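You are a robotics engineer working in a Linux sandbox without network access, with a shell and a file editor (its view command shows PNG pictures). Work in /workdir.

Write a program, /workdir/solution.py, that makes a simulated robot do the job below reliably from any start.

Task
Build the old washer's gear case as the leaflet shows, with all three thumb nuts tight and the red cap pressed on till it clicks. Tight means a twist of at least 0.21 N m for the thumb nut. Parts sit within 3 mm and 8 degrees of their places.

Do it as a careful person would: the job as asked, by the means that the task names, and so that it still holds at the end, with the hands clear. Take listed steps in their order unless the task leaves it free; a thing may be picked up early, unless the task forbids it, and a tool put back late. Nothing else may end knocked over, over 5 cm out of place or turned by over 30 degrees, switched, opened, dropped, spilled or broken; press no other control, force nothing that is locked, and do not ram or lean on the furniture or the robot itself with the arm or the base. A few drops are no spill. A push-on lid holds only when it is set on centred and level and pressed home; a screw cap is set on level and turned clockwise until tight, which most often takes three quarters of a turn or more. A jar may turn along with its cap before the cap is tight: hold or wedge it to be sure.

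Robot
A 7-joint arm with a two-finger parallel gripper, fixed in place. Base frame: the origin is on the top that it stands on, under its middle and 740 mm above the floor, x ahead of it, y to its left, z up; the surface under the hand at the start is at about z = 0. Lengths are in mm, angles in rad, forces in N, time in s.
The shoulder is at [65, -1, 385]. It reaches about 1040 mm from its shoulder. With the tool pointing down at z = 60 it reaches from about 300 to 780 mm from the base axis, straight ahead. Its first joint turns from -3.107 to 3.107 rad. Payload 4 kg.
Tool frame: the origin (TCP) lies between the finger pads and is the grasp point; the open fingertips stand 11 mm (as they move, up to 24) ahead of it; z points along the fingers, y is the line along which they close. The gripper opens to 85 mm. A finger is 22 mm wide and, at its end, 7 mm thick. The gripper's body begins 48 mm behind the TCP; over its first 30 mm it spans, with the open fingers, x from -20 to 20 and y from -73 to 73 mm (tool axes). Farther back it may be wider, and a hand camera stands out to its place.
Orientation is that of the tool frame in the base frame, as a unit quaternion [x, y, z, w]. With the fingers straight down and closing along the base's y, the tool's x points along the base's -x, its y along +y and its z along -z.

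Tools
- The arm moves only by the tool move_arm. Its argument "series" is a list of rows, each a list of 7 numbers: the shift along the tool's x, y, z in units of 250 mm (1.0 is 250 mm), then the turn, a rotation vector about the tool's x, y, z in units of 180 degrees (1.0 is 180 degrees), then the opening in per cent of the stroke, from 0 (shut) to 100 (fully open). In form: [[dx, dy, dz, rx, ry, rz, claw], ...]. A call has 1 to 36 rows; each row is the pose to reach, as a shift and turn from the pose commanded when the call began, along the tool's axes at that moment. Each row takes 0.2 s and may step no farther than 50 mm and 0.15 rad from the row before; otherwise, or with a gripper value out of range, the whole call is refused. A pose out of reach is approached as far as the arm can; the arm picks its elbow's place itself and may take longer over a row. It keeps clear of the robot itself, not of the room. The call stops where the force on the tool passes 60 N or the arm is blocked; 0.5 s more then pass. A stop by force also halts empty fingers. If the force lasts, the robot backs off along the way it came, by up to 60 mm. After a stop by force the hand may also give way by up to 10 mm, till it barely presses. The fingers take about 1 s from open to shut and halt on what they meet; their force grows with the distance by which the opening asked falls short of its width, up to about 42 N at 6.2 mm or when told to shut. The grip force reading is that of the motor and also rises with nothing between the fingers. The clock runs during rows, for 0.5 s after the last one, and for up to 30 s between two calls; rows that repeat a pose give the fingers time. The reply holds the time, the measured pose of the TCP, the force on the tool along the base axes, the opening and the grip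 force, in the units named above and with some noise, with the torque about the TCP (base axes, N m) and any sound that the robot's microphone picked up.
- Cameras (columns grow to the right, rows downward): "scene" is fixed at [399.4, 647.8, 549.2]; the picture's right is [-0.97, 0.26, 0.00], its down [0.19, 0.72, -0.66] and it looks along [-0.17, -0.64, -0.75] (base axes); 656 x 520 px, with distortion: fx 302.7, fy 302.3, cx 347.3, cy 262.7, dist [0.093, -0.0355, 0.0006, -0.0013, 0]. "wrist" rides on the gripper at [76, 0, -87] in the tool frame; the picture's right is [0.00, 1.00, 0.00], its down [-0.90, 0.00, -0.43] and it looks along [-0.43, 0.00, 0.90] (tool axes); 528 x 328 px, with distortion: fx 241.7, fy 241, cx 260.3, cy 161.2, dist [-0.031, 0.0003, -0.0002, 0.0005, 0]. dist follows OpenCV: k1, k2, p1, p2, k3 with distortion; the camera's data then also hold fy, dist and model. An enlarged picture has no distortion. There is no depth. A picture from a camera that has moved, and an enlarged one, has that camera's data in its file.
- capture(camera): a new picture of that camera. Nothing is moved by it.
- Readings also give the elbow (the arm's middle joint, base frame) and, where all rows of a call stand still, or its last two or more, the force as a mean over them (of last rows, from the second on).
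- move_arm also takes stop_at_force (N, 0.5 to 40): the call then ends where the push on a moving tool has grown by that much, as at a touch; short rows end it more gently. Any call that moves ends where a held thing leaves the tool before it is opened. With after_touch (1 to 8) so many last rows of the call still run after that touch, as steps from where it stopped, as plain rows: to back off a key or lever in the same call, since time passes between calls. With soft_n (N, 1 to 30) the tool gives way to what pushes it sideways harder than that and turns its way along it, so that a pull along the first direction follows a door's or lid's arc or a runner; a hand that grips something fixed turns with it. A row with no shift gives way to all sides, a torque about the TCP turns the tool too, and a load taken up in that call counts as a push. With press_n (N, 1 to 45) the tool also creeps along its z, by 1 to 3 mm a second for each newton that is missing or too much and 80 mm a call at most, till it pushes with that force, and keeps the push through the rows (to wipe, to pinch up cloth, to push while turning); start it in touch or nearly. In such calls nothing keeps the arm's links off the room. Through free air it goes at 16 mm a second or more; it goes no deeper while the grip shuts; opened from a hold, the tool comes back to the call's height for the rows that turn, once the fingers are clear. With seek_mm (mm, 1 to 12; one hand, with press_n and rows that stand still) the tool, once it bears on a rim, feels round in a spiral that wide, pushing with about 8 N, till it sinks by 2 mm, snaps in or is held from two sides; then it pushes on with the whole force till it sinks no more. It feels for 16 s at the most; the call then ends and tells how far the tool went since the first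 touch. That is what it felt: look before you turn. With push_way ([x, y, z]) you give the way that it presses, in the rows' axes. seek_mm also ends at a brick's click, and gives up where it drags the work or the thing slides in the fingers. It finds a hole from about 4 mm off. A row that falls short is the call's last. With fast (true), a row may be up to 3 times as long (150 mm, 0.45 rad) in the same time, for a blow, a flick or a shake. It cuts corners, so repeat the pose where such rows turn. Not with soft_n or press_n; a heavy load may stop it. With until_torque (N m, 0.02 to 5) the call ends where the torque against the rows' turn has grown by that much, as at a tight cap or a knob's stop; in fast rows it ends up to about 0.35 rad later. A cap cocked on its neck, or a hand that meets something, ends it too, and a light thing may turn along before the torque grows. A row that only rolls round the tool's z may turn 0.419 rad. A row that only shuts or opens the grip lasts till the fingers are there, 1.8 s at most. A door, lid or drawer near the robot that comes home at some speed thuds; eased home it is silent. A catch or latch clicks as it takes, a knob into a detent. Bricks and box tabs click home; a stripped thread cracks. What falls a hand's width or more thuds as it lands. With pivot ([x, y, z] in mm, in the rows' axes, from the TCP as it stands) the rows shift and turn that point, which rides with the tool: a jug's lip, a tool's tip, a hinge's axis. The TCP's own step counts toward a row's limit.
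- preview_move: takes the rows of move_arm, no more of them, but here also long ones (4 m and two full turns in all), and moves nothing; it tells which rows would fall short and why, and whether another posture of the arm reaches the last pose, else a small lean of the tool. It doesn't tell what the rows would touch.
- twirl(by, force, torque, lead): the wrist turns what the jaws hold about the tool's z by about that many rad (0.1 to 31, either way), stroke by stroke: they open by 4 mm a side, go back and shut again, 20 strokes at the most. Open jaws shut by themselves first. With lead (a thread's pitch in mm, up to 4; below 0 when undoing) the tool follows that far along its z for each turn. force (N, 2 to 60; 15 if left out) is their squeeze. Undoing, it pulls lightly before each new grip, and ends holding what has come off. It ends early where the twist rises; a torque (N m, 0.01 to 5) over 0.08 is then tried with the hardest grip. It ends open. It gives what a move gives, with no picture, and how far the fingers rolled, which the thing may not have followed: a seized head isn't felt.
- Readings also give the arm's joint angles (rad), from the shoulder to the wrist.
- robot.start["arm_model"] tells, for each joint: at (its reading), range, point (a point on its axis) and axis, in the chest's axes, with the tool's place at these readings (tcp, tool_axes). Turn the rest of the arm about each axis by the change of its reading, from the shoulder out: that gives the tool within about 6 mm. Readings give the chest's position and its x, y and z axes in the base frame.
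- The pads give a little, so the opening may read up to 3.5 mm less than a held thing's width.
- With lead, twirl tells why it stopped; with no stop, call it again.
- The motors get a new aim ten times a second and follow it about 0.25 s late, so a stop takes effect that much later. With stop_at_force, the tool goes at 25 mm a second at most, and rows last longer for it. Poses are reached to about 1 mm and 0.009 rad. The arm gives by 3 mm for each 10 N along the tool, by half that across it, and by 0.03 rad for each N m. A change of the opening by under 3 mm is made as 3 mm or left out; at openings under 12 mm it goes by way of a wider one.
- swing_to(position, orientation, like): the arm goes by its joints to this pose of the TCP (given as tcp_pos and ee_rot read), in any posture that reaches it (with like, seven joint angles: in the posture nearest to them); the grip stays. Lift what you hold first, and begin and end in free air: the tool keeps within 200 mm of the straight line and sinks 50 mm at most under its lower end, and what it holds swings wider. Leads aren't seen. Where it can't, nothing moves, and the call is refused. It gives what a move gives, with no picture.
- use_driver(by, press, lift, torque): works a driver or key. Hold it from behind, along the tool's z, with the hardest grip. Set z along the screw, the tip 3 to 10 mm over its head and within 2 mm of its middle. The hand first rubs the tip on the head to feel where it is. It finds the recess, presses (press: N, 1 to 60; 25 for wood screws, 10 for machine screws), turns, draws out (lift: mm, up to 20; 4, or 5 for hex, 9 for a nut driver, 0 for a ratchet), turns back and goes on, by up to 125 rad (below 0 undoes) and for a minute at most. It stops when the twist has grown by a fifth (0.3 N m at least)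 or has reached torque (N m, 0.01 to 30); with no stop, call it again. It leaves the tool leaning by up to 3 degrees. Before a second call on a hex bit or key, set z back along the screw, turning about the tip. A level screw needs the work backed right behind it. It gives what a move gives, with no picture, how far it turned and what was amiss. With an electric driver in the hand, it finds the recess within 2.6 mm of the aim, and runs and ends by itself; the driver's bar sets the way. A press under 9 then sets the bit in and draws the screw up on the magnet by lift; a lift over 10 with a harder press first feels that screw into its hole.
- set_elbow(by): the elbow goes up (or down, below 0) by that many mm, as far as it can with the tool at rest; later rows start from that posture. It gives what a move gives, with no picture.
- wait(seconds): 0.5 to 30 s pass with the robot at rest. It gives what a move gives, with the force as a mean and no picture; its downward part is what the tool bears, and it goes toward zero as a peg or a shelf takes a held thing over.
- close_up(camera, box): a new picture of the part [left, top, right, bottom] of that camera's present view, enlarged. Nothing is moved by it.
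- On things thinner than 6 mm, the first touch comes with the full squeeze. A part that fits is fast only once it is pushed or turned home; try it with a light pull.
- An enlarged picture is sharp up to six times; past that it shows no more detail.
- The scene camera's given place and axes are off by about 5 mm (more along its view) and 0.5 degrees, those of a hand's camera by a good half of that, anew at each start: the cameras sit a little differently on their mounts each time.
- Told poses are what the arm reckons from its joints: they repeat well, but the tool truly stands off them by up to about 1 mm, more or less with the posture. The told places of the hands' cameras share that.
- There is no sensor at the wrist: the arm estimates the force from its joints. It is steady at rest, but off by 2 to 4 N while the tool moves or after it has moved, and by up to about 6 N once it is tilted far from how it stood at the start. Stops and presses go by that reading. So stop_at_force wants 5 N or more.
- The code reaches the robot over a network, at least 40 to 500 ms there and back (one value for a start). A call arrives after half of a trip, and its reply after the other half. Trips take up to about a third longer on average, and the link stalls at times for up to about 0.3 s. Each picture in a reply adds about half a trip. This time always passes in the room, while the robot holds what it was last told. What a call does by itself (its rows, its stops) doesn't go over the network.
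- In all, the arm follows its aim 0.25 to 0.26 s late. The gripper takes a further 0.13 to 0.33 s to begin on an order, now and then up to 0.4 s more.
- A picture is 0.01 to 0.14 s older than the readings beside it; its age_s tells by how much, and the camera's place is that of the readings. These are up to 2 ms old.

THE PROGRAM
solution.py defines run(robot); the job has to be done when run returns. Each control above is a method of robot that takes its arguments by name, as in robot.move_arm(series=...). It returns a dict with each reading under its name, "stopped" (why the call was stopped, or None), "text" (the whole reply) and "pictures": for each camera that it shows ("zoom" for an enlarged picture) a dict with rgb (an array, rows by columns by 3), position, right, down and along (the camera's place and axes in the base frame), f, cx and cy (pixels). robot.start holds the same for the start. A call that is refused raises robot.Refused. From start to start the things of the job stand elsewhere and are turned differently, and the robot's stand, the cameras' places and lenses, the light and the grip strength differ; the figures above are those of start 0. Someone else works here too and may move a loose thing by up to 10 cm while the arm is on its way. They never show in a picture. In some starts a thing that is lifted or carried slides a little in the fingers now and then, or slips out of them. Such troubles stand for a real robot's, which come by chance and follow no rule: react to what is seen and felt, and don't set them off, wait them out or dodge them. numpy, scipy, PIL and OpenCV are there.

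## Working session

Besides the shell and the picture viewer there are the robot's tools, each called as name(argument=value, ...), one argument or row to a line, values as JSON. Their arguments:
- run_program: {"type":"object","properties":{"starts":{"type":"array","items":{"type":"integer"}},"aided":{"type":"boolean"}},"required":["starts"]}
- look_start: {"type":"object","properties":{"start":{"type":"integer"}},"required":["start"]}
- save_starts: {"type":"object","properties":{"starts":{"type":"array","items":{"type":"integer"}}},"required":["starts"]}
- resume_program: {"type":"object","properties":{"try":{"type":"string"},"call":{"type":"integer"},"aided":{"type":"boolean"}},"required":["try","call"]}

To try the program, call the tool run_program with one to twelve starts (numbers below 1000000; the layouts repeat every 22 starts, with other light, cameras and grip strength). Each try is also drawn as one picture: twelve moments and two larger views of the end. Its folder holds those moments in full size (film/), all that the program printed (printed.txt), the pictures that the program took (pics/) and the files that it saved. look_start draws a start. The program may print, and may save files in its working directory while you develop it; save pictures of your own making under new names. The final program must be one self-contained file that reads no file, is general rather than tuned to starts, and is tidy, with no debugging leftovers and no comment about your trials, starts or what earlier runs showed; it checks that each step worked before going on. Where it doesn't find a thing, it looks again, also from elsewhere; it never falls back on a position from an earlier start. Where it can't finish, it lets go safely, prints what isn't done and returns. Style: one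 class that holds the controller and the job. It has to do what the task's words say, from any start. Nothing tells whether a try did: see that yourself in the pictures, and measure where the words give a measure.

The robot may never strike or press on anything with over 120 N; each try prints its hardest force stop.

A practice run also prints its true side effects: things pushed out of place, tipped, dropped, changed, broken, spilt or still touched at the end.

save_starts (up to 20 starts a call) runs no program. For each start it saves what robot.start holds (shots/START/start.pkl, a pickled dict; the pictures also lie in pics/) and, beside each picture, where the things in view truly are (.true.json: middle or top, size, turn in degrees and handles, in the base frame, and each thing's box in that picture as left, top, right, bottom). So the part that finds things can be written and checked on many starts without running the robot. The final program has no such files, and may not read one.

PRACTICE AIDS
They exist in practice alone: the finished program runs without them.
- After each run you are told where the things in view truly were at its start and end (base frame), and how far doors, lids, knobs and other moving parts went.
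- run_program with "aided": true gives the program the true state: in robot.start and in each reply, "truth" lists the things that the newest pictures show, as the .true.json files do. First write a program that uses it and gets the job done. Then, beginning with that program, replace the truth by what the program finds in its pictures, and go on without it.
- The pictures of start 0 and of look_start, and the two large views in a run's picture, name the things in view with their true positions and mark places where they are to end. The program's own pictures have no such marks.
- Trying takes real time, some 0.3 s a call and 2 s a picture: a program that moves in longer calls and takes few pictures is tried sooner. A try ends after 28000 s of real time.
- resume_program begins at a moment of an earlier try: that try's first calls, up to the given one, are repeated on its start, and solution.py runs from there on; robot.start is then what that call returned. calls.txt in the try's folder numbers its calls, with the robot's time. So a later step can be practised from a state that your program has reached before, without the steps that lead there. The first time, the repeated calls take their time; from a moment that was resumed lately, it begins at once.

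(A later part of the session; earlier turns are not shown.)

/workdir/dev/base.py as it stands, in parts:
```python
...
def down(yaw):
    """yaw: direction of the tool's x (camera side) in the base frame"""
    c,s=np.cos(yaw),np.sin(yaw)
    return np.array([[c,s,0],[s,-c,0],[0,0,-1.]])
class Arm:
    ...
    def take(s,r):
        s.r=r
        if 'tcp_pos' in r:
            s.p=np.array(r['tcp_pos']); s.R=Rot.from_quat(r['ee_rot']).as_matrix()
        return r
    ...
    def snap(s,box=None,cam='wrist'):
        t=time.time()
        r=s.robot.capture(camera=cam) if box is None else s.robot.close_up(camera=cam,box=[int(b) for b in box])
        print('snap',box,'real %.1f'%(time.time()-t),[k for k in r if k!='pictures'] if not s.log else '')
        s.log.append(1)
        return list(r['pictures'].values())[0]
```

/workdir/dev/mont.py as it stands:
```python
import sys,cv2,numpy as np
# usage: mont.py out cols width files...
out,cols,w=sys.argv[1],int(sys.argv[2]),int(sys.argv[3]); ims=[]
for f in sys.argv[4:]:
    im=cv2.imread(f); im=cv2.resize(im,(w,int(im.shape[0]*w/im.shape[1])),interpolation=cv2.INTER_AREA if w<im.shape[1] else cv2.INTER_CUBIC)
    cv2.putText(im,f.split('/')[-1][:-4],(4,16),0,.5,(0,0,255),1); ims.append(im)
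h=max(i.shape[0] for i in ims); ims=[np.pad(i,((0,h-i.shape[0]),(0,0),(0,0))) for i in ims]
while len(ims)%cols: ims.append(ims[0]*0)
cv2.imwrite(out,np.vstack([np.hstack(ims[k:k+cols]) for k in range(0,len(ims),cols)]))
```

View /tmp/a.png

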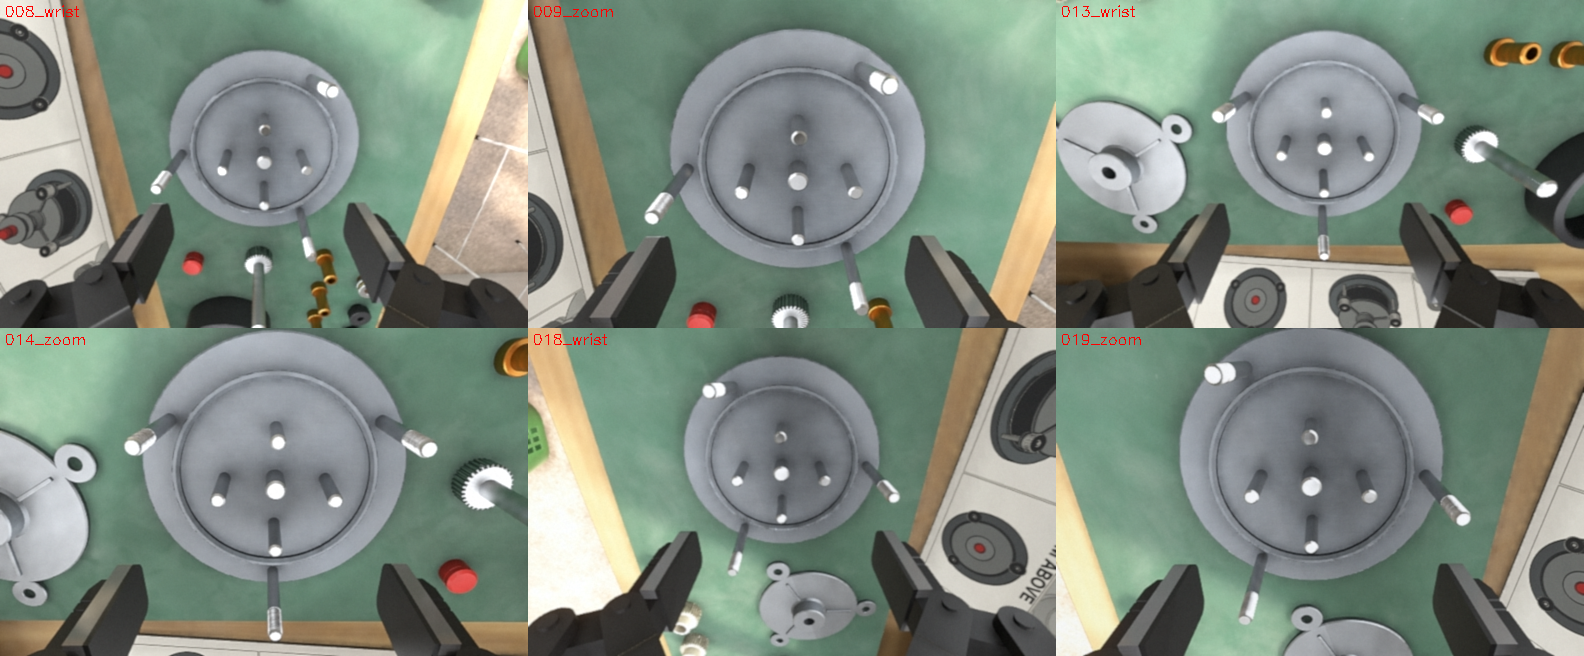

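View /tmp/b.png

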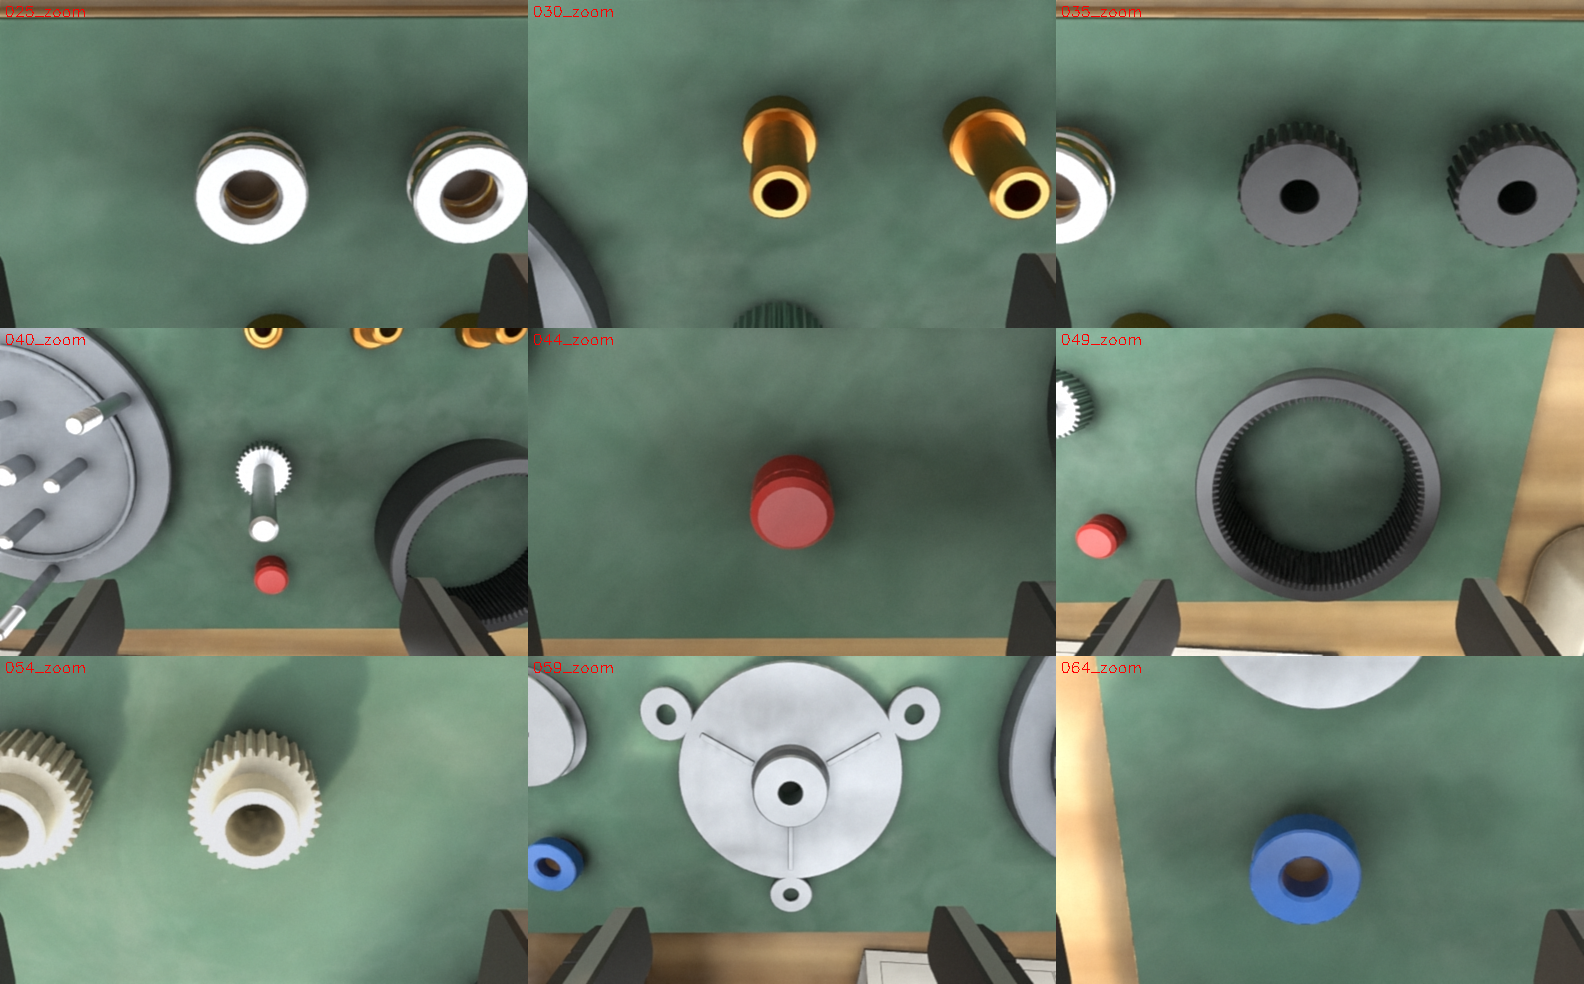

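```bash
cd /workdir; cat > solution.py <<'E'
import sys,os
sys.path.insert(0,'/workdir/dev')
from base import *
class A2(Arm):
    def init(s): s.cp=s.p.copy(); s.cR=s.R.copy()
    def go(s,p=None,R=None,claw=None,step=45,rest=0,say=True,**kw):
        p=s.cp if p is None else np.array(p,float); R=s.cR if R is None else R
        if claw is not None: s.claw=claw
        d=s.cR.T@(p-s.cp); w=Rot.from_matrix(s.cR.T@R).as_rotvec()
        n=int(max(1,np.ceil(np.linalg.norm(d)/step),np.ceil(np.linalg.norm(w)/.14)))
        rows=[[*(d*k/n/250),*(w*k/n/np.pi),s.claw] for k in range(1,n+1)]
        rows+=[rows[-1]]*rest
        t=time.time()
        r=s.take(s.robot.move_arm(series=[[float(v) for v in q] for q in rows],**kw))
        s.cp,s.cR=p,R
        s.show(r,t)
        return r
    def show(s,r,t):
        print(np.round(s.cp,1),'err',np.round(s.p-s.cp,1),np.round(Rot.from_matrix(s.R@s.cR.T).as_rotvec(),3),'F',r['force'],r['finger_gap'],r['joint angles'],r['stopped'],'t',r['t'],'real %.1f'%(time.time()-t))
def run(robot):
    a=A2(robot); a.init()
    a.go([343,340,200],down(np.pi/2))
    a.go(); a.go()
    t=time.time(); a.show(a.take(robot.wait(seconds=2)),t)
    a.go([343,340,130])
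    a.go(rest=4)
    print('small x')
    for k in range(6): a.go(a.cp+[.3,0,0])
    print('small y')
    for k in range(6): a.go(a.cp+[0,.3,0])
    print('z')
    for k in range(6): a.go(a.cp+[0,0,-3])
    print('back and forth')
    for k in range(3):
        a.go(a.cp+[0,0,40]); a.go(a.cp+[0,0,-40],step=5)
    for k in range(2):
        a.go(a.cp+[100,0,0]); a.go(a.cp+[-100,0,0])
    print('wait')
    for k in range(3):
        t=time.time(); a.show(a.take(robot.wait(seconds=.5)),t)
    for c in (60,30,0):
        a.go(claw=c); a.snap()
    a.snap([200,170,330,250])
    r=robot.capture(camera='wrist'); print(r['text'],r['taken'])
    a.snap([280,130,380,300],'scene')
E
```

```text
(no output)
```

run_program(
  starts=[1,2],
)

```text
start 1: the program ran to its end; ended at 46 s after 46 calls; force stops 0; side effects: none; picture: runs/004_start1/film.png
truly, at the start (base frame, mm): thrust bearing middle [478.0, 472.0, 20.0], turned -180.0 degrees; thrust bearing middle [528.0, 472.0, 20.0], turned -180.0 degrees; flanged bush middle [485.0, 415.0, 26.0], turned -180.0 degrees; planet gear middle [215.0, 465.0, 21.0], turned -180.0 degrees; flanged bush middle [540.0, 415.0, 26.0], turned -180.0 degrees; planet gear middle [153.0, 465.0, 21.0], turned -180.0 degrees; flanged bush middle [595.0, 415.0, 26.0], turned -180.0 degrees; planet gear middle [91.0, 465.0, 21.0], turned -180.0 degrees; flanged bush middle [650.0, 415.0, 26.0], turned -180.0 degrees; planet gear middle [29.0, 465.0, 21.0], turned -180.0 degrees; sun gear shaft middle [485.0, 340.0, 51.0], turned -180.0 degrees; ring gear middle [615.0, 298.0, 27.0], turned -180.0 degrees; gear case cover middle [160.0, 303.0, 19.0], turned 180.0 degrees; shaft seal middle [25.0, 270.0,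 20.0], turned -180.0 degrees; belt pulley middle [28.0, 345.0, 16.0], turned -180.0 degrees; thumb nut middle [585.0, 472.0, 16.0], turned -180.0 degrees
truly, at the end (base frame, mm): thrust bearing middle [478.0, 472.0, 20.0], turned -180.0 degrees; thrust bearing middle [528.0, 472.0, 20.0], turned -180.0 degrees; flanged bush middle [485.0, 415.0, 26.0], turned -180.0 degrees; planet gear middle [215.0, 465.0, 21.0], turned -180.0 degrees; flanged bush middle [540.0, 415.0, 26.0], turned -180.0 degrees; planet gear middle [153.0, 465.0, 21.0], turned -180.0 degrees; flanged bush middle [595.0, 415.0, 26.0], turned -180.0 degrees; planet gear middle [91.0, 465.0, 21.0], turned -180.0 degrees; flanged bush middle [650.0, 415.0, 26.0], turned -180.0 degrees; planet gear middle [29.0, 465.0, 21.0], turned -180.0 degrees; sun gear shaft middle [485.0, 340.0, 51.0], turned -180.0 degrees; ring gear middle [615.0, 298.0, 27.0], turned -180.0 degrees; gear case cover middle [160.0, 303.0, 19.0], turned 180.0 degrees; shaft seal middle [25.0, 270.0, 20.0], turned -180.0 degrees; belt pulley middle [28.0, 345.0, 16.0], turned -180.0 degrees; thumb nut middle [585.0, 472.0, 16.0], turned -180.0 degrees
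01] F [0.6, -0.2, 0.1] 85.2 [1.054, 0.759, 0.274, 1.873, -0.36, 0.56, 1.025] None t 26.7 real 3.5
[344.8 341.8 152. ] err [ 0.4 -0.3  0.6] [ 0.001  0.001 -0.001] F [1.2, 0.4, -1.8] 85.2 [1.079, 0.675, 0.305, 1.855, -0.318, 0.658, 0.988] None t 27.7 real 1.6
[344.8 341.8 112. ] err [-0.2 -0.1 -0.3] [ 0.     0.003 -0.001] F [1.2, -0.1, -0.2] 85.2 [1.047, 0.757, 0.26, 1.871, -0.344, 0.559, 1.009] None t 29.9 real 5.0
[344.8 341.8 152. ] err [ 0.8 -0.8  0.5] [ 0.001  0.001 -0.001] F [1.6, -0.6, -3.2] 85.2 [1.084, 0.675, 0.318, 1.857, -0.328, 0.658, 0.998] None t 30.6 real 2.1
[344.8 341.8 112. ] err [-0.1 -0.7  0.1] [ 0.     0.003 -0.001] F [0.0, 0.7, -1.1] 85.2 [1.054, 0.757, 0.271, 1.873, -0.356, 0.56, 1.021] None t 32.8 real 4.9
[444.8 341.8 112. ] err [ 0.3 -0.8  0.1] [ 0.     0.006 -0.001] F [0.9, 1.1, -0.2] 85.2 [0.894, 0.857, 0.284, 1.613, -0.332, 0.724, 1.119] None t 34.0 real 2.9
[344.8 341.8 112. ] err [-0.2 -0.2  0.5] [ 0.001 -0.001 -0.001] F [0.5, -0.5, -0.6] 85.2 [1.047, 0.754, 0.258, 1.874, -0.34, 0.553, 1.005] None t 35.2 real 2.7
[444.8 341.8 112. ] err [ 0.8 -0.7 -0.3] [0.    0.006 0.   ] F [0.7, 0.1, -0.7] 85.2 [0.888, 0.857, 0.276, 1.611, -0.321, 0.723, 1.112] None t 36.4 real 2.8
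[344.8 341.8 112. ] err [-0.1 -0.4 -0.5] [-0.    -0.003 -0.001] F [1.2, 0.9, -0.2] 85.2 [1.059, 0.759, 0.278, 1.874, -0.363, 0.557, 1.025] None t 37.5 real 2.6
wait
[344.8 341.8 112. ] err [-0.1 -0.4 -0.1] [ 0.     0.003 -0.003] F [1.3, 0.6, -0.9] 85.2 [1.058, 0.759, 0.276, 1.873, -0.363, 0.56, 1.026] None t 38.6 real 2.1
[344.8 341.8 112. ] err [-0.1 -0.4 -0.1] [ 0.     0.003 -0.003] F [1.3, 0.6, -0.9] 85.2 [1.058, 0.757, 0.276, 1.873, -0.363, 0.56, 1.026] None t 39.7 real 2.5
[344.8 341.8 112. ] err [-0.1 -0.5 -0.1] [ 0.     0.003 -0.003] F [1.3, 0.6, -0.8] 85.2 [1.058, 0.757, 0.276, 1.873, -0.363, 0.56, 1.026] None t 40.8 real 2.3
[344.8 341.8 112. ] err [-0.1 -0.5 -0.1] [ 0.     0.003 -0.003] F [1.3, 0.6, -0.9] 51.2 [1.058, 0.759, 0.276, 1.873, -0.363, 0.56, 1.026] None t 42.2 real 3.3
snap None real 1.0 ['stopped', 'text', 'taken']
[344.8 341.8 112. ] err [-0.1 -0.5 -0.1] [ 0.     0.003 -0.003] F [1.2, 0.6, -0.9] 25.2 [1.058, 0.759, 0.276, 1.873, -0.363, 0.56, 1.026] None t 43.7 real 2.7
snap None real 0.9 
[344.8 341.8 112. ] err [-0.1 -0.5 -0.2] [ 0.     0.003 -0.003] F [1.2, 0.6, -0.8] 0.0 [1.056, 0.759, 0.276, 1.873, -0.363, 0.56, 1.026] None t 45.2 real 3.2
snap None real 0.9 
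snap [200, 170, 330, 250] real 1.0 
taken 
snap [280, 130, 380, 300] real 1.3

start 2: the program ran to its end; ended at 53 s after 46 calls; force stops 0; side effects: none; picture: runs/004_start2/film.png
truly, at the start (base frame, mm): thrust bearing middle [478.0, 472.0, 20.0], turned -180.0 degrees; thrust bearing middle [528.0, 472.0, 20.0], turned -180.0 degrees; flanged bush middle [485.0, 415.0, 26.0], turned -180.0 degrees; planet gear middle [215.0, 465.0, 21.0], turned -180.0 degrees; flanged bush middle [540.0, 415.0, 26.0], turned -180.0 degrees; planet gear middle [153.0, 465.0, 21.0], turned -180.0 degrees; flanged bush middle [595.0, 415.0, 26.0], turned -180.0 degrees; planet gear middle [91.0, 465.0, 21.0], turned -180.0 degrees; flanged bush middle [650.0, 415.0, 26.0], turned -180.0 degrees; planet gear middle [29.0, 465.0, 21.0], turned -180.0 degrees; sun gear shaft middle [485.0, 340.0, 51.0], turned -180.0 degrees; ring gear middle [615.0, 298.0, 27.0], turned -180.0 degrees; gear case cover middle [160.0, 303.0, 19.0], turned 180.0 degrees; shaft seal middle [25.0, 270.0, 20.0], turned -180.0 degrees; belt pulley middle [28.0, 345.0, 16.0], turned -180.0 degrees; thumb nut middle [585.0, 472.0, 16.0], turned -180.0 degrees
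truly, at the end (base frame, mm): thrust bearing middle [478.0, 472.0, 20.0], turned -180.0 degrees; thrust bearing middle [528.0, 472.0, 20.0], turned -180.0 degrees; flanged bush middle [485.0, 415.0, 26.0], turned -180.0 degrees; planet gear middle [215.0, 465.0, 21.0], turned -180.0 degrees; flanged bush middle [540.0, 415.0, 26.0], turned -180.0 degrees; planet gear middle [153.0, 465.0, 21.0], turned -180.0 degrees; flanged bush middle [595.0, 415.0, 26.0], turned -180.0 degrees; planet gear middle [91.0, 465.0, 21.0], turned -180.0 degrees; flanged bush middle [650.0, 415.0, 26.0], turned -180.0 degrees; planet gear middle [29.0, 465.0, 21.0], turned -180.0 degrees; sun gear shaft middle [485.0, 340.0, 51.0], turned -180.0 degrees; ring gear middle [615.0, 298.0, 27.0], turned -180.0 degrees; gear case cover middle [160.0, 303.0, 19.0], turned 180.0 degrees; shaft seal middle [25.0, 270.0, 20.0], turned -180.0 degrees; belt pulley middle [28.0, 345.0, 16.0], turned -180.0 degrees; thumb nut middle [585.0, 472.0, 16.0], turned -180.0 degrees
-0.003] F [0.3, 0.9, 0.5] 85.1 [0.85, 0.75, -0.035, 1.861, 0.047, 0.532, 0.651] None t 30.5 real 4.8
[344.8 341.8 152. ] err [-0.4 -0.7 -0.3] [ 0.     0.    -0.003] F [0.7, 1.1, 0.7] 85.1 [0.843, 0.667, -0.044, 1.847, 0.047, 0.628, 0.653] None t 31.5 real 1.6
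[344.8 341.8 112. ] err [-0.1 -0.   0. ] [-0.001  0.001 -0.003] F [-0.5, 0.9, 0.7] 85.1 [0.846, 0.75, -0.04, 1.861, 0.056, 0.532, 0.644] None t 33.8 real 3.9
[344.8 341.8 152. ] err [ 0.4 -0.   0.9] [ 0.     0.    -0.001] F [-0.6, 0.8, 0.0] 85.1 [0.852, 0.665, -0.03, 1.845, 0.031, 0.632, 0.667] None t 34.7 real 2.2
[344.8 341.8 112. ] err [-0.2  0.1 -0.2] [-0.001  0.001 -0.003] F [0.5, -0.2, 1.9] 85.1 [0.853, 0.752, -0.03, 1.861, 0.04, 0.532, 0.658] None t 37.0 real 3.9
[444.8 341.8 112. ] err [ 0.1 -0.4 -0.8] [-0.001  0.004 -0.003] F [-1.4, 0.7, 1.6] 85.1 [0.688, 0.85, -0.058, 1.6, 0.065, 0.696, 0.794] None t 38.4 real 2.2
[344.8 341.8 112. ] err [ 0.1 -0.7  0.5] [-0.    -0.003 -0.003] F [0.3, 0.7, -0.2] 85.1 [0.857, 0.749, -0.024, 1.866, 0.038, 0.527, 0.66] None t 39.7 real 2.6
[444.8 341.8 112. ] err [-0.1  0.2 -0.5] [-0.001  0.004 -0.003] F [-0.2, 0.3, 0.4] 85.1 [0.689, 0.85, -0.056, 1.6, 0.061, 0.698, 0.794] None t 41.0 real 3.0
[344.8 341.8 112. ] err [-0.1 -0.3  0.1] [-0.001 -0.001 -0.003] F [-1.2, -0.6, 0.9] 85.1 [0.846, 0.75, -0.042, 1.864, 0.061, 0.527, 0.637] None t 42.4 real 2.2
wait
[344.8 341.8 112. ] err [-0.1 -0.1 -0.1] [-0.001  0.001 -0.003] F [-0.9, -0.1, 1.1] 85.1 [0.843, 0.752, -0.044, 1.861, 0.059, 0.532, 0.641] None t 43.6 real 2.0
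[344.8 341.8 112. ] err [-0.1 -0.   0. ] [-0.001  0.001 -0.003] F [-0.9, -0.1, 1.1] 85.1 [0.843, 0.75, -0.044, 1.861, 0.059, 0.532, 0.641] None t 44.8 real 2.1
[344.8 341.8 112. ] err [-0.1 -0.1  0. ] [-0.001  0.001 -0.003] F [-0.9, -0.1, 1.2] 85.1 [0.843, 0.75, -0.044, 1.861, 0.059, 0.532, 0.641] None t 46.0 real 2.5
[344.8 341.8 112. ] err [-0.1 -0.  -0.1] [-0.001  0.001 -0.003] F [-1.0, 0.0, 1.2] 51.2 [0.843, 0.752, -0.044, 1.861, 0.059, 0.532, 0.641] None t 47.5 real 2.9
snap None real 1.3 ['stopped', 'text', 'taken']
[344.8 341.8 112. ] err [-0.1 -0.   0. ] [-0.001  0.001 -0.003] F [-0.9, 0.0, 1.2] 25.1 [0.843, 0.752, -0.044, 1.861, 0.059, 0.532, 0.641] None t 49.4 real 2.6
snap None real 1.1 
[344.8 341.8 112. ] err [-0.1 -0.  -0.1] [-0.001  0.001 -0.003] F [-0.9, 0.0, 1.2] 0.0 [0.843, 0.752, -0.044, 1.861, 0.059, 0.532, 0.641] None t 51.3 real 3.0
snap None real 1.9 
snap [200, 170, 330, 250] real 1.7 
taken 
snap [280, 130, 380, 300] real 2.3
```

```bash
cd /workdir; ls -la --time-style=full-iso runs/00[45]*/ ; cat runs/004_start1/printed.txt
```

```text
runs/004_start1/:
total 1208
drwxr-xr-x 4 agent agent    4096 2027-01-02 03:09:37.462439028 +0000 .
drwxr-xr-x 6 agent agent    4096 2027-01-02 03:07:41.218434779 +0000 ..
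-rw-r--r-- 1 agent agent     839 1970-01-01 00:00:00.000000000 +0000 calls.txt
drwxr-xr-x 2 agent agent    4096 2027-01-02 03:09:37.454439027 +0000 film
-rw-r--r-- 1 agent agent 1200356 1970-01-01 00:00:00.000000000 +0000 film.png
drwxr-xr-x 2 agent agent    4096 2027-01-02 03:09:24.780366469 +0000 pics
-rw-r--r-- 1 agent agent    6564 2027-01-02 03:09:24.790438565 +0000 printed.txt
-rw-r--r-- 1 agent agent    1837 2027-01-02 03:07:39.426014309 +0000 solution.py

runs/004_start2/:
total 1288
drwxr-xr-x 4 agent agent    4096 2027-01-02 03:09:38.434439063 +0000 .
drwxr-xr-x 6 agent agent    4096 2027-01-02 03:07:41.218434779 +0000 ..
-rw-r--r-- 1 agent agent     840 1970-01-01 00:00:00.000000000 +0000 calls.txt
drwxr-xr-x 2 agent agent    4096 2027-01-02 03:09:38.426439063 +0000 film
-rw-r--r-- 1 agent agent 1283972 1970-01-01 00:00:00.000000000 +0000 film.png
drwxr-xr-x 2 agent agent    4096 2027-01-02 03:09:26.042546104 +0000 pics
-rw-r--r-- 1 agent agent    6563 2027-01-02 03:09:26.054438611 +0000 printed.txt
-rw-r--r-- 1 agent agent    1837 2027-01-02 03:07:41.220986652 +0000 solution.py
[343. 340. 200.] err [ 0.5 -0.3 -0.6] [ 0.004  0.001 -0.007] F [0.6, -0.3, -0.9] 85.2 [1.094, 0.581, 0.328, 1.831, -0.264, 0.77, 0.937] None t 3.0 real 7.8
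[343. 340. 200.] err [ 0.7 -0.6 -0.1] [ 0.004 -0.001 -0.003] F [0.5, -0.5, -1.1] 85.2 [1.096, 0.579, 0.33, 1.831, -0.26, 0.77, 0.939] None t 3.7 real 2.1
[343. 340. 200.] err [ 0.7 -0.6 -0.1] [ 0.004 -0.001 -0.003] F [0.4, -0.5, -1.1] 85.2 [1.096, 0.579, 0.33, 1.831, -0.26, 0.77, 0.939] None t 4.5 real 2.0
[343. 340. 200.] err [ 0.6 -0.6 -0.1] [ 0.006 -0.    -0.003] F [0.4, -0.5, -1.2] 85.2 [1.096, 0.579, 0.33, 1.831, -0.26, 0.77, 0.939] None t 7.1 real 6.1
[343. 340. 130.] err [0.4 0.1 0.1] [ 0.     0.003 -0.001] F [-0.1, 0.7, -1.2] 85.2 [1.066, 0.719, 0.286, 1.871, -0.339, 0.6, 1.005] None t 8.1 real 2.3
[343. 340. 130.] err [0.2 0.  0.2] [ 0.     0.003 -0.001] F [-0.6, 0.9, -1.5] 85.2 [1.065, 0.717, 0.286, 1.874, -0.339, 0.599, 1.005] None t 9.7 real 3.7
small x
[343.3 340.  130. ] err [-0.1  0.   0.2] [ 0.     0.003 -0.001] F [-0.7, 0.8, -1.5] 85.2 [1.065, 0.717, 0.286, 1.874, -0.339, 0.599, 1.005] None t 10.5 real 1.2
[343.6 340.  130. ] err [-0.4  0.   0.2] [ 0.     0.003 -0.001] F [-0.6, 0.8, -1.5] 85.2 [1.065, 0.717, 0.286, 1.874, -0.339, 0.599, 1.005] None t 11.2 real 1.7
[343.9 340.  130. ] err [-0.7  0.   0.2] [ 0.     0.003 -0.001] F [-0.6, 0.8, -1.5] 85.2 [1.065, 0.717, 0.286, 1.874, -0.339, 0.599, 1.005] None t 12.0 real 0.9
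[344.2 340.  130. ] err [ 0.9 -0.2  0.1] [ 0.     0.003 -0.001] F [-0.4, 0.5, -1.7] 85.2 [1.061, 0.719, 0.286, 1.871, -0.337, 0.6, 1.007] None t 12.8 real 1.1
[344.5 340.  130. ] err [ 0.5 -0.2  0.1] [ 0.     0.003 -0.001] F [-0.4, 0.4, -1.8] 85.2 [1.063, 0.719, 0.286, 1.871, -0.337, 0.6, 1.007] None t 13.6 real 2.0
[344.8 340.  130. ] err [ 0.2 -0.2  0.2] [ 0.     0.003 -0.001] F [-0.4, 0.5, -1.6] 85.2 [1.063, 0.719, 0.286, 1.871, -0.337, 0.6, 1.007] None t 14.4 real 1.5
small y
[344.8 340.3 130. ] err [ 0.2 -0.5  0.2] [ 0.     0.003 -0.001] F [-0.4, 0.4, -1.8] 85.2 [1.063, 0.719, 0.286, 1.871, -0.337, 0.6, 1.007] None t 15.2 real 1.7
[344.8 340.6 130. ] err [ 0.2 -0.8  0.2] [ 0.     0.003 -0.001] F [-0.4, 0.4, -1.7] 85.2 [1.063, 0.719, 0.286, 1.871, -0.337, 0.6, 1.007] None t 15.9 real 1.8
[344.8 340.9 130. ] err [ 0.8 -0.3  0. ] [ 0.     0.003 -0.001] F [0.0, -0.1, -1.5] 85.2 [1.061, 0.719, 0.286, 1.868, -0.337, 0.602, 1.007] None t 16.7 real 1.5
[344.8 341.2 130. ] err [-0.1  0.1  0. ] [ 0.     0.003 -0.001] F [-0.1, -0.1, -1.3] 85.2 [1.065, 0.721, 0.286, 1.868, -0.337, 0.602, 1.005] None t 17.5 real 1.5
[344.8 341.5 130. ] err [-0.1 -0.3  0. ] [ 0.     0.003 -0.001] F [0.0, -0.1, -1.3] 85.2 [1.065, 0.721, 0.286, 1.868, -0.337, 0.602, 1.005] None t 18.3 real 1.4
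[344.8 341.8 130. ] err [-0.1 -0.6  0. ] [ 0.     0.003 -0.001] F [0.0, -0.1, -1.3] 85.2 [1.065, 0.721, 0.286, 1.868, -0.337, 0.602, 1.005] None t 19.1 real 1.9
z
[344.8 341.8 127. ] err [ 0.7 -0.2  0.1] [ 0.     0.003 -0.001] F [-0.1, -0.9, -1.0] 85.2 [1.061, 0.726, 0.283, 1.866, -0.339, 0.597, 1.005] None t 19.9 real 1.5
[344.8 341.8 124. ] err [ 0.7 -0.  -0.6] [ 0.     0.003 -0.001] F [0.5, -0.5, -1.0] 85.2 [1.058, 0.735, 0.279, 1.866, -0.342, 0.588, 1.007] None t 20.6 real 1.3
[344.8 341.8 121. ] err [ 0.1 -0.4 -0.2] [ 0.     0.003 -0.001] F [1.6, -0.9, -1.0] 85.2 [1.056, 0.738, 0.274, 1.869, -0.344, 0.581, 1.009] None t 21.4 real 1.6
[344.8 341.8 118. ] err [ 0.1 -0.3  0.3] [ 0.     0.003 -0.001] F [2.6, -0.2, -1.3] 85.2 [1.054, 0.745, 0.272, 1.869, -0.346, 0.574, 1.011] None t 22.2 real 1.8
[344.8 341.8 115. ] err [-0.  -0.5 -0.4] [ 0.     0.003 -0.001] F [2.1, 0.5, -0.8] 85.2 [1.052, 0.752, 0.267, 1.871, -0.347, 0.565, 1.012] None t 23.0 real 1.8
[344.8 341.8 112. ] err [-0.2 -0.6 -0.2] [ 0.     0.003 -0.001] F [1.6, 0.1, -1.1] 85.2 [1.049, 0.757, 0.264, 1.873, -0.349, 0.559, 1.014] None t 23.8 real 1.8
back and forth
[344.8 341.8 152. ] err [ 0.6 -0.1  0.7] [0.001 0.001 0.   ] F [-0.5, -0.2, -1.6] 85.2 [1.072, 0.674, 0.295, 1.855, -0.307, 0.656, 0.979] None t 24.6 real 2.0
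[344.8 341.8 112. ] err [ 0.2 -0.7 -0.3] [ 0.     0.003 -0.001] F [0.6, -0.2, 0.1] 85.2 [1.054, 0.759, 0.274, 1.873, -0.36, 0.56, 1.025] None t 26.7 real 3.5
[344.8 341.8 152. ] err [ 0.4 -0.3  0.6] [ 0.001  0.001 -0.001] F [1.2, 0.4, -1.8] 85.2 [1.079, 0.675, 0.305, 1.855, -0.318, 0.658, 0.988] None t 27.7 real 1.6
[344.8 341.8 112. ] err [-0.2 -0.1 -0.3] [ 0.     0.003 -0.001] F [1.2, -0.1, -0.2] 85.2 [1.047, 0.757, 0.26, 1.871, -0.344, 0.559, 1.009] None t 29.9 real 5.0
[344.8 341.8 152. ] err [ 0.8 -0.8  0.5] [ 0.001  0.001 -0.001] F [1.6, -0.6, -3.2] 85.2 [1.084, 0.675, 0.318, 1.857, -0.328, 0.658, 0.998] None t 30.6 real 2.1
[344.8 341.8 112. ] err [-0.1 -0.7  0.1] [ 0.     0.003 -0.001] F [0.0, 0.7, -1.1] 85.2 [1.054, 0.757, 0.271, 1.873, -0.356, 0.56, 1.021] None t 32.8 real 4.9
[444.8 341.8 112. ] err [ 0.3 -0.8  0.1] [ 0.     0.006 -0.001] F [0.9, 1.1, -0.2] 85.2 [0.894, 0.857, 0.284, 1.613, -0.332, 0.724, 1.119] None t 34.0 real 2.9
[344.8 341.8 112. ] err [-0.2 -0.2  0.5] [ 0.001 -0.001 -0.001] F [0.5, -0.5, -0.6] 85.2 [1.047, 0.754, 0.258, 1.874, -0.34, 0.553, 1.005] None t 35.2 real 2.7
[444.8 341.8 112. ] err [ 0.8 -0.7 -0.3] [0.    0.006 0.   ] F [0.7, 0.1, -0.7] 85.2 [0.888, 0.857, 0.276, 1.611, -0.321, 0.723, 1.112] None t 36.4 real 2.8
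[344.8 341.8 112. ] err [-0.1 -0.4 -0.5] [-0.    -0.003 -0.001] F [1.2, 0.9, -0.2] 85.2 [1.059, 0.759, 0.278, 1.874, -0.363, 0.557, 1.025] None t 37.5 real 2.6
wait
[344.8 341.8 112. ] err [-0.1 -0.4 -0.1] [ 0.     0.003 -0.003] F [1.3, 0.6, -0.9] 85.2 [1.058, 0.759, 0.276, 1.873, -0.363, 0.56, 1.026] None t 38.6 real 2.1
[344.8 341.8 112. ] err [-0.1 -0.4 -0.1] [ 0.     0.003 -0.003] F [1.3, 0.6, -0.9] 85.2 [1.058, 0.757, 0.276, 1.873, -0.363, 0.56, 1.026] None t 39.7 real 2.5
[344.8 341.8 112. ] err [-0.1 -0.5 -0.1] [ 0.     0.003 -0.003] F [1.3, 0.6, -0.8] 85.2 [1.058, 0.757, 0.276, 1.873, -0.363, 0.56, 1.026] None t 40.8 real 2.3
[344.8 341.8 112. ] err [-0.1 -0.5 -0.1] [ 0.     0.003 -0.003] F [1.3, 0.6, -0.9] 51.2 [1.058, 0.759, 0.276, 1.873, -0.363, 0.56, 1.026] None t 42.2 real 3.3
snap None real 1.0 ['stopped', 'text', 'taken']
[344.8 341.8 112. ] err [-0.1 -0.5 -0.1] [ 0.     0.003 -0.003] F [1.2, 0.6, -0.9] 25.2 [1.058, 0.759, 0.276, 1.873, -0.363, 0.56, 1.026] None t 43.7 real 2.7
snap None real 0.9 
[344.8 341.8 112. ] err [-0.1 -0.5 -0.2] [ 0.     0.003 -0.003] F [1.2, 0.6, -0.8] 0.0 [1.056, 0.759, 0.276, 1.873, -0.363, 0.56, 1.026] None t 45.2 real 3.2
snap None real 0.9 
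snap [200, 170, 330, 250] real 1.0 
taken 
snap [280, 130, 380, 300] real 1.3 
```

```bash
cd /workdir; cat > dev/base.py <<'E'
import numpy as np, time, pickle, os
from scipy.spatial.transform import Rotation as Rot
def down(yaw):
    c,s=np.cos(yaw),np.sin(yaw)
    return np.array([[c,s,0],[s,-c,0],[0,0,-1.]])
CAM=np.array([76,0,-87.]); ALONG=np.array([-.43,0,.903])
class Arm:
    def __init__(s,robot):
        s.robot=robot; s.take(robot.start); s.claw=100 if s.r['finger_gap']>80 else s.r['finger_gap']/.85
        s.cp=s.p.copy(); s.cR=s.R.copy(); s.f=open('log.txt','w'); s.n=0
    def say(s,*a): print(*a,file=s.f,flush=True)
    def take(s,r):
        s.r=r
        if 'tcp_pos' in r:
            s.p=np.array(r['tcp_pos']); s.R=Rot.from_quat(r['ee_rot']).as_matrix()
        return r
    def go(s,p=None,R=None,claw=None,step=45,rest=0,**kw):
        p=s.cp if p is None else np.array(p,float); R=s.cR if R is None else R
        if claw is not None: s.claw=claw
        d=s.cR.T@(p-s.cp); w=Rot.from_matrix(s.cR.T@R).as_rotvec()
        n=int(max(1,np.ceil(np.linalg.norm(d)/step),np.ceil(np.linalg.norm(w)/.14)))
        rows=[[*(d*k/n/250),*(w*k/n/np.pi),s.claw] for k in range(1,n+1)]
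        rows+=[rows[-1]]*rest
        r=s.take(s.robot.move_arm(series=[[float(v) for v in q] for q in rows],**kw))
        s.cp,s.cR=p,R
        s.show(kw)
        if r['stopped'] or 'press_n' in kw or 'soft_n' in kw: s.cp=s.p.copy()
        return r
    def show(s,kw=''):
        r=s.r
        extra=[l for l in r['text'].split('\n') if l.split(':')[0] not in ('t','tcp_pos','ee_rot','force','ft_torque','finger_gap','finger_force','joint angles','elbow','chest position','chest axes','joints allow a turn about the tool\'s z of')]
        s.say(s.robot._n,np.round(s.cp,1),'err',np.round(s.p-s.cp,1),np.round(Rot.from_matrix(s.R@s.cR.T).as_rotvec(),3),'F',r['force'],'T',r['ft_torque'],'gap',r['finger_gap'],r['finger_force'],r['stopped'],'t',r['t'],kw or '',extra or '')
    def snap(s,name,at=None,size=60,cam='wrist'):
        if at is None: r=s.robot.capture(camera=cam)
        else:
            if cam=='wrist':
                c=s.p+s.R@CAM; al=s.R@ALONG; ri=s.R[:,1]; dn=np.cross(al,ri); f,cx,cy,W,H=241.7,260,161,528,328
            else:
                q=s.scene; c,al,ri,dn,f,cx,cy,W,H=q['position'],q['along'],q['right'],q['down'],q['f'],q['cx'],q['cy'],656,520
            d=np.array(at)-c; z=d@al; u=cx+f*(d@ri)/z; v=cy+f*(d@dn)/z; h=max(f*size/z/2,H/12); w=h*W/H
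            box=[max(0,u-w),max(0,v-h),min(W,u+w),min(H,v+h)]
            r=s.robot.close_up(camera=cam,box=[int(round(b)) for b in box])
        pic=dict(list(r['pictures'].values())[0]); pic['tcp']=s.p; pic['R']=s.R; pic['gap']=s.r['finger_gap']
        pickle.dump(pic,open(f'{name}.pkl','wb'))
        s.say('snap',name,s.robot._n)
        return pic
    def view(s,at,dist,yaw,tilt=0):
        R=down(yaw)@Rot.from_rotvec([0,-tilt,0]).as_matrix()
        s.go(np.array(at)-R@(CAM+ALONG*dist),R,rest=1)
E
cat > solution.py <<'E'
import sys,os
sys.path.insert(0,'/workdir/dev')
from base import *
def run(robot):
    a=Arm(robot); a.scene=robot.start['pictures']['scene']
    B=[343,340,45]
    a.go([343,360,300],down(np.pi/2)); a.snap('top')
    a.snap('top_l',[150,370,8],330); a.snap('top_r',[540,370,8],330)
    k=0
    for yaw,dist,tilt in ((np.pi,190,0),(np.pi*.75,250,0),(np.pi/2,190,0),(np.pi/2,190,.5),(np.pi/2,190,-.4),(np.pi/4,250,0),(0,190,0)):
        a.view(B,dist,yaw,tilt); a.snap(f'base{k}',B,170); a.snap(f'basez{k}',B,80); k+=1
    a.go([343,400,200],down(np.pi/2))
    for name,at,size,dist in (('planet',(215,465,21),50,150),('cover',(160,303,19),160,190),('pulley',(28,345,16),70,160),('seal',(25,270,20),45,160),('bearing',(478,472,20),45,150),('nut',(585,472,16),45,150),('bush',(485,415,26),55,170),('sun',(485,340,51),110,190),('cap',(490,272,16),40,170),('ring',(615,298,27),135,190)):
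        for j,tilt in enumerate((0,.55)):
            if j==0: a.go([a.cp[0],a.cp[1],170],down(np.pi/2)); a.go([at[0],at[1],170])
            a.view(at,dist+(30 if j else 0),np.pi/2,tilt); a.snap(f'{name}{j}',at,size)
    a.go([a.cp[0],a.cp[1],170],down(np.pi/2))
    a.go([343,440,100])
    for c in (100,65,35,15,0):
        a.go(claw=c); a.snap(f'fs{c}',a.p,120,'scene'); a.snap(f'fw{c}')
E
```

```text
(no output)
```

run_program(
  starts=[0],
)

```text
start 0: the program ran to its end; ended at 134 s after 103 calls; force stops 1, the hardest at 104 N; side effects: none; picture: runs/005_start0/film.png
truly, at the start (base frame, mm): thrust bearing middle [478.0, 472.0, 20.0], turned -180.0 degrees; thrust bearing middle [528.0, 472.0, 20.0], turned -180.0 degrees; flanged bush middle [485.0, 415.0, 26.0], turned -180.0 degrees; planet gear middle [215.0, 465.0, 21.0], turned -180.0 degrees; flanged bush middle [540.0, 415.0, 26.0], turned -180.0 degrees; planet gear middle [153.0, 465.0, 21.0], turned -180.0 degrees; flanged bush middle [595.0, 415.0, 26.0], turned -180.0 degrees; planet gear middle [91.0, 465.0, 21.0], turned -180.0 degrees; flanged bush middle [650.0, 415.0, 26.0], turned -180.0 degrees; planet gear middle [29.0, 465.0, 21.0], turned -180.0 degrees; sun gear shaft middle [485.0, 340.0, 51.0], turned -180.0 degrees; ring gear middle [615.0, 298.0, 27.0], turned -180.0 degrees; gear case cover middle [160.0, 303.0, 19.0], turned 180.0 degrees; shaft seal middle [25.0, 270.0, 20.0], turned -180.0 degrees; belt pulley middle [28.0, 345.0, 16.0], turned -180.0 degrees; thumb nut middle [585.0, 472.0, 16.0], turned -180.0 degrees
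truly, at the end (base frame, mm): thrust bearing middle [478.0, 472.0, 20.0], turned -180.0 degrees; thrust bearing middle [528.0, 472.0, 20.0], turned -180.0 degrees; flanged bush middle [485.0, 415.0, 26.0], turned -180.0 degrees; planet gear middle [215.0, 465.0, 21.0], turned -180.0 degrees; flanged bush middle [540.0, 415.0, 26.0], turned 180.0 degrees; planet gear middle [153.0, 465.0, 21.0], turned -180.0 degrees; flanged bush middle [595.0, 415.0, 26.0], turned -180.0 degrees; planet gear middle [91.0, 465.0, 21.0], turned -180.0 degrees; flanged bush middle [650.0, 415.0, 26.0], turned -180.0 degrees; planet gear middle [29.0, 465.0, 21.0], turned -180.0 degrees; sun gear shaft middle [485.0, 340.0, 51.0], turned -179.0 degrees; ring gear middle [615.0, 298.0, 27.0], turned -180.0 degrees; gear case cover middle [160.0, 303.0, 19.0], turned -180.0 degrees; shaft seal middle [25.0, 270.0, 20.0], turned -180.0 degrees; belt pulley middle [28.0, 345.0, 16.0], turned -180.0 degrees; thumb nut middle [585.0, 472.0, 16.0], turned -180.0 degrees
```

```bash
cd /workdir; grep -v snap runs/005_start0/log.txt | cut -c1-260 | awk '!/None t [0-9.]+  $/ || NR<13'; cd runs/005_start0; python3 - <<'E'
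import pickle,glob,cv2
for f in glob.glob('*.pkl'):
    cv2.imwrite(f[:-4]+'.png',pickle.load(open(f,'rb'))['rgb'][:,:,::-1])
E
python3 ../../dev/mont.py /tmp/a.png 3 528 top.png top_l.png top_r.png base[0-6].png basez2.png basez3.png; python3 ../../dev/mont.py /tmp/b.png 4 480 {planet,cover,pulley,seal,bearing,nut,bush,sun,cap,ring}[01].png
```

```text
2 [343. 360. 300.] err [0. 0. 0.] [-0.001 -0.001 -0.006] F [-1.3, -1.9, 0.8] T [0.33, -0.29, 0.02] gap 85.1 0.1 None t 3.2  
6 [337.3 340.  129.6] err [ 0.1  0.  -0.1] [ 0.002 -0.002  0.002] F [0.1, -0.4, 0.4] T [-0.06, -0.13, 0.06] gap 85.1 0.0 None t 7.9  
9 [320.7 362.3 183.8] err [0.3 0.9 0.3] [ 0.002 -0.005 -0.   ] F [-0.6, -0.7, 0.1] T [0.02, -0.35, 0.1] gap 85.1 0.0 None t 11.1  
12 [343.  345.7 129.6] err [0.5 0.3 0.4] [ 0.003 -0.     0.003] F [-0.3, 0.3, 0.0] T [-0.27, -0.26, 0.15] gap 85.1 0.0 None t 14.2  
15 [343.  385.5 116.5] err [0.3 1.1 0.7] [ 0.    -0.    -0.001] F [-1.0, 1.2, 2.2] T [-0.02, -0.33, 0.36] gap 85.1 0.1 None t 17.1  
18 [343.  312.3 125.1] err [-0.1 -0.4  0.8] [ 0.    -0.007  0.001] F [-0.8, 1.3, 1.4] T [-0.2, -0.27, -0.17] gap 85.1 0.0 None t 20.6  
21 [365.3 362.3 183.8] err [ 0.1 -0.2  0.3] [ 0.001 -0.002  0.   ] F [-1.0, 1.6, 1.4] T [-0.2, -0.48, 0.18] gap 85.1 0.1 None t 23.9  
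24 [348.7 340.  129.6] err [ 0.7 -0.7 -0.1] [ 0.002  0.002 -0.002] F [0.0, 0.4, 0.4] T [-0.02, -0.21, 0.06] gap 85.1 0.0 None t 26.9  
27 [343. 400. 200.] err [0.2 0.5 0.1] [ 0.001 -0.004  0.   ] F [0.5, 1.1, 0.6] T [-0.19, -0.17, -0.09] gap 85.1 0.0 None t 31.0  
28 [343. 400. 170.] err [0.1 0.3 0.2] [ 0.001 -0.004 -0.003] F [-0.8, -1.5, 0.7] T [0.27, -0.26, 0.17] gap 85.1 0.1 None t 32.0  
29 [215. 465. 170.] err [-0.8 -0.3 -0.1] [ 0.001 -0.007 -0.001] F [-1.4, 0.6, 1.0] T [0.02, -0.35, 0.08] gap 85.1 0.1 None t 33.6  
30 [215.  453.5  69.5] err [ 0.6 -0.1 -0.4] [ 0.001 -0.004 -0.003] F [0.1, 0.0, 1.5] T [-0.08, -0.16, 0.09] gap 85.1 0.1 None t 35.2  
56 [478.  512.7  83.7] err [ -1.6 -17.8  -4.8] [ 0.186 -0.003 -0.002] F [-0.6, -2.0, 1.2] T [0.36, -0.35, 0.25] gap 85.1 0.1 None t 72.7  ['out of reach, approached as far as the arm can: row 3 (row 3: joint 4 at its end (1 is at the shoulder); short by 5.0 mm
62 [585.  512.7  79.7] err [ -0.3 -38.  -14.4] [ 0.427 -0.003  0.005] F [-0.3, -1.1, 2.0] T [0.05, -0.37, 0.16] gap 85.1 0.0 None t 82.7  ['out of reach, approached as far as the arm can: row 3 (row 3: the arm is stretched; short by 10.0 mm and 0.105 rad)']
78 [490.  269.1  82.5] err [  1.  -40.6 -60.5] [0.422 0.003 0.007] F [0.3, -0.4, 3.5] T [-0.03, -0.28, -0.02] gap 85.1 1.0 stopped in row 3: the force on the tool passed its limit at 104 N (the readings are from after the stop); the commanded pose is now the m
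80 [490.  329.4  90.6] err [ -1.2 -37.3  34.8] [0.421 0.003 0.004] F [-0.9, -0.1, 0.1] T [0.06, -0.31, 0.03] gap 85.1 0.1 None t 110.2  ['stops so far: 1, the hardest at 104 N']
82 [490.  329.4 170. ] err [  0.2 -69.8  27.5] [ 0.424 -0.     0.007] F [-1.0, -0.9, 0.9] T [0.05, -0.36, -0.07] gap 85.1 0.1 None t 112.6  ['stops so far: 1, the hardest at 104 N']
83 [615. 298. 170.] err [ -0.2 -66.8  14.7] [0.426 0.004 0.009] F [-0.6, -0.1, 0.1] T [-0.2, -0.1, -0.03] gap 85.1 0.0 None t 114.1  ['stops so far: 1, the hardest at 104 N']
84 [615.  303.7 111.6] err [ -1.2 -42.5  22. ] [0.423 0.001 0.009] F [1.8, -0.6, 1.6] T [0.02, 0.15, 0.06] gap 85.1 0.1 None t 115.5  ['stops so far: 1, the hardest at 104 N']
86 [615.  372.2 112.5] err [ -1.1 -48.9  50.4] [0.425 0.001 0.004] F [-0.5, 0.6, 0.9] T [-0.13, -0.53, 0.1] gap 85.1 0.1 None t 117.8  ['stops so far: 1, the hardest at 104 N']
88 [615.  372.2 170. ] err [ -0.9 -72.5  45.3] [0.42  0.004 0.01 ] F [-0.9, -0.3, -0.1] T [0.09, -0.34, -0.14] gap 85.1 0.0 None t 119.9  ['stops so far: 1, the hardest at 104 N']
89 [343. 440. 100.] err [ -1.7 -51.9  79.8] [0.419 0.003 0.01 ] F [0.1, -0.6, 1.3] T [0.11, -0.09, 0.07] gap 85.1 0.2 None t 122.2  ['stops so far: 1, the hardest at 104 N']
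90 [343. 440. 100.] err [ -1.3 -51.8  79.6] [0.42  0.004 0.01 ] F [-0.4, -0.1, 2.1] T [0.0, -0.22, -0.07] gap 85.1 0.0 None t 123.2  ['mean force: [-0.37, -0.1, 2.1]', 'stops so far: 1, the hardest at 104 N']
93 [343. 440. 100.] err [ -1.3 -51.7  79.7] [0.42  0.004 0.01 ] F [-0.4, -0.2, 2.1] T [0.01, -0.23, -0.06] gap 55.3 0.1 None t 125.7  ['mean force: [-0.42, -0.11, 2.07]', 'stops so far: 1, the hardest at 104 N']
96 [343. 440. 100.] err [ -1.3 -51.7  79.6] [0.42  0.004 0.01 ] F [-0.5, -0.2, 2.0] T [0.01, -0.26, -0.08] gap 30.4 0.1 None t 128.2  ['mean force: [-0.42, -0.15, 2.07]', 'stops so far: 1, the hardest at 104 N']
99 [343. 440. 100.] err [ -1.3 -51.8  79.6] [0.42  0.004 0.01 ] F [-0.4, -0.2, 2.1] T [0.02, -0.23, -0.07] gap 12.3 0.1 None t 130.5  ['mean force: [-0.46, -0.22, 2.05]', 'stops so far: 1, the hardest at 104 N']
102 [343. 440. 100.] err [ -1.3 -51.7  79.6] [0.42  0.004 0.01 ] F [-0.5, -0.3, 2.1] T [0.02, -0.24, -0.08] gap 0.0 31.6 None t 132.8  ['mean force: [-0.46, -0.22, 2.08]', 'stops so far: 1, the hardest at 104 N']
```

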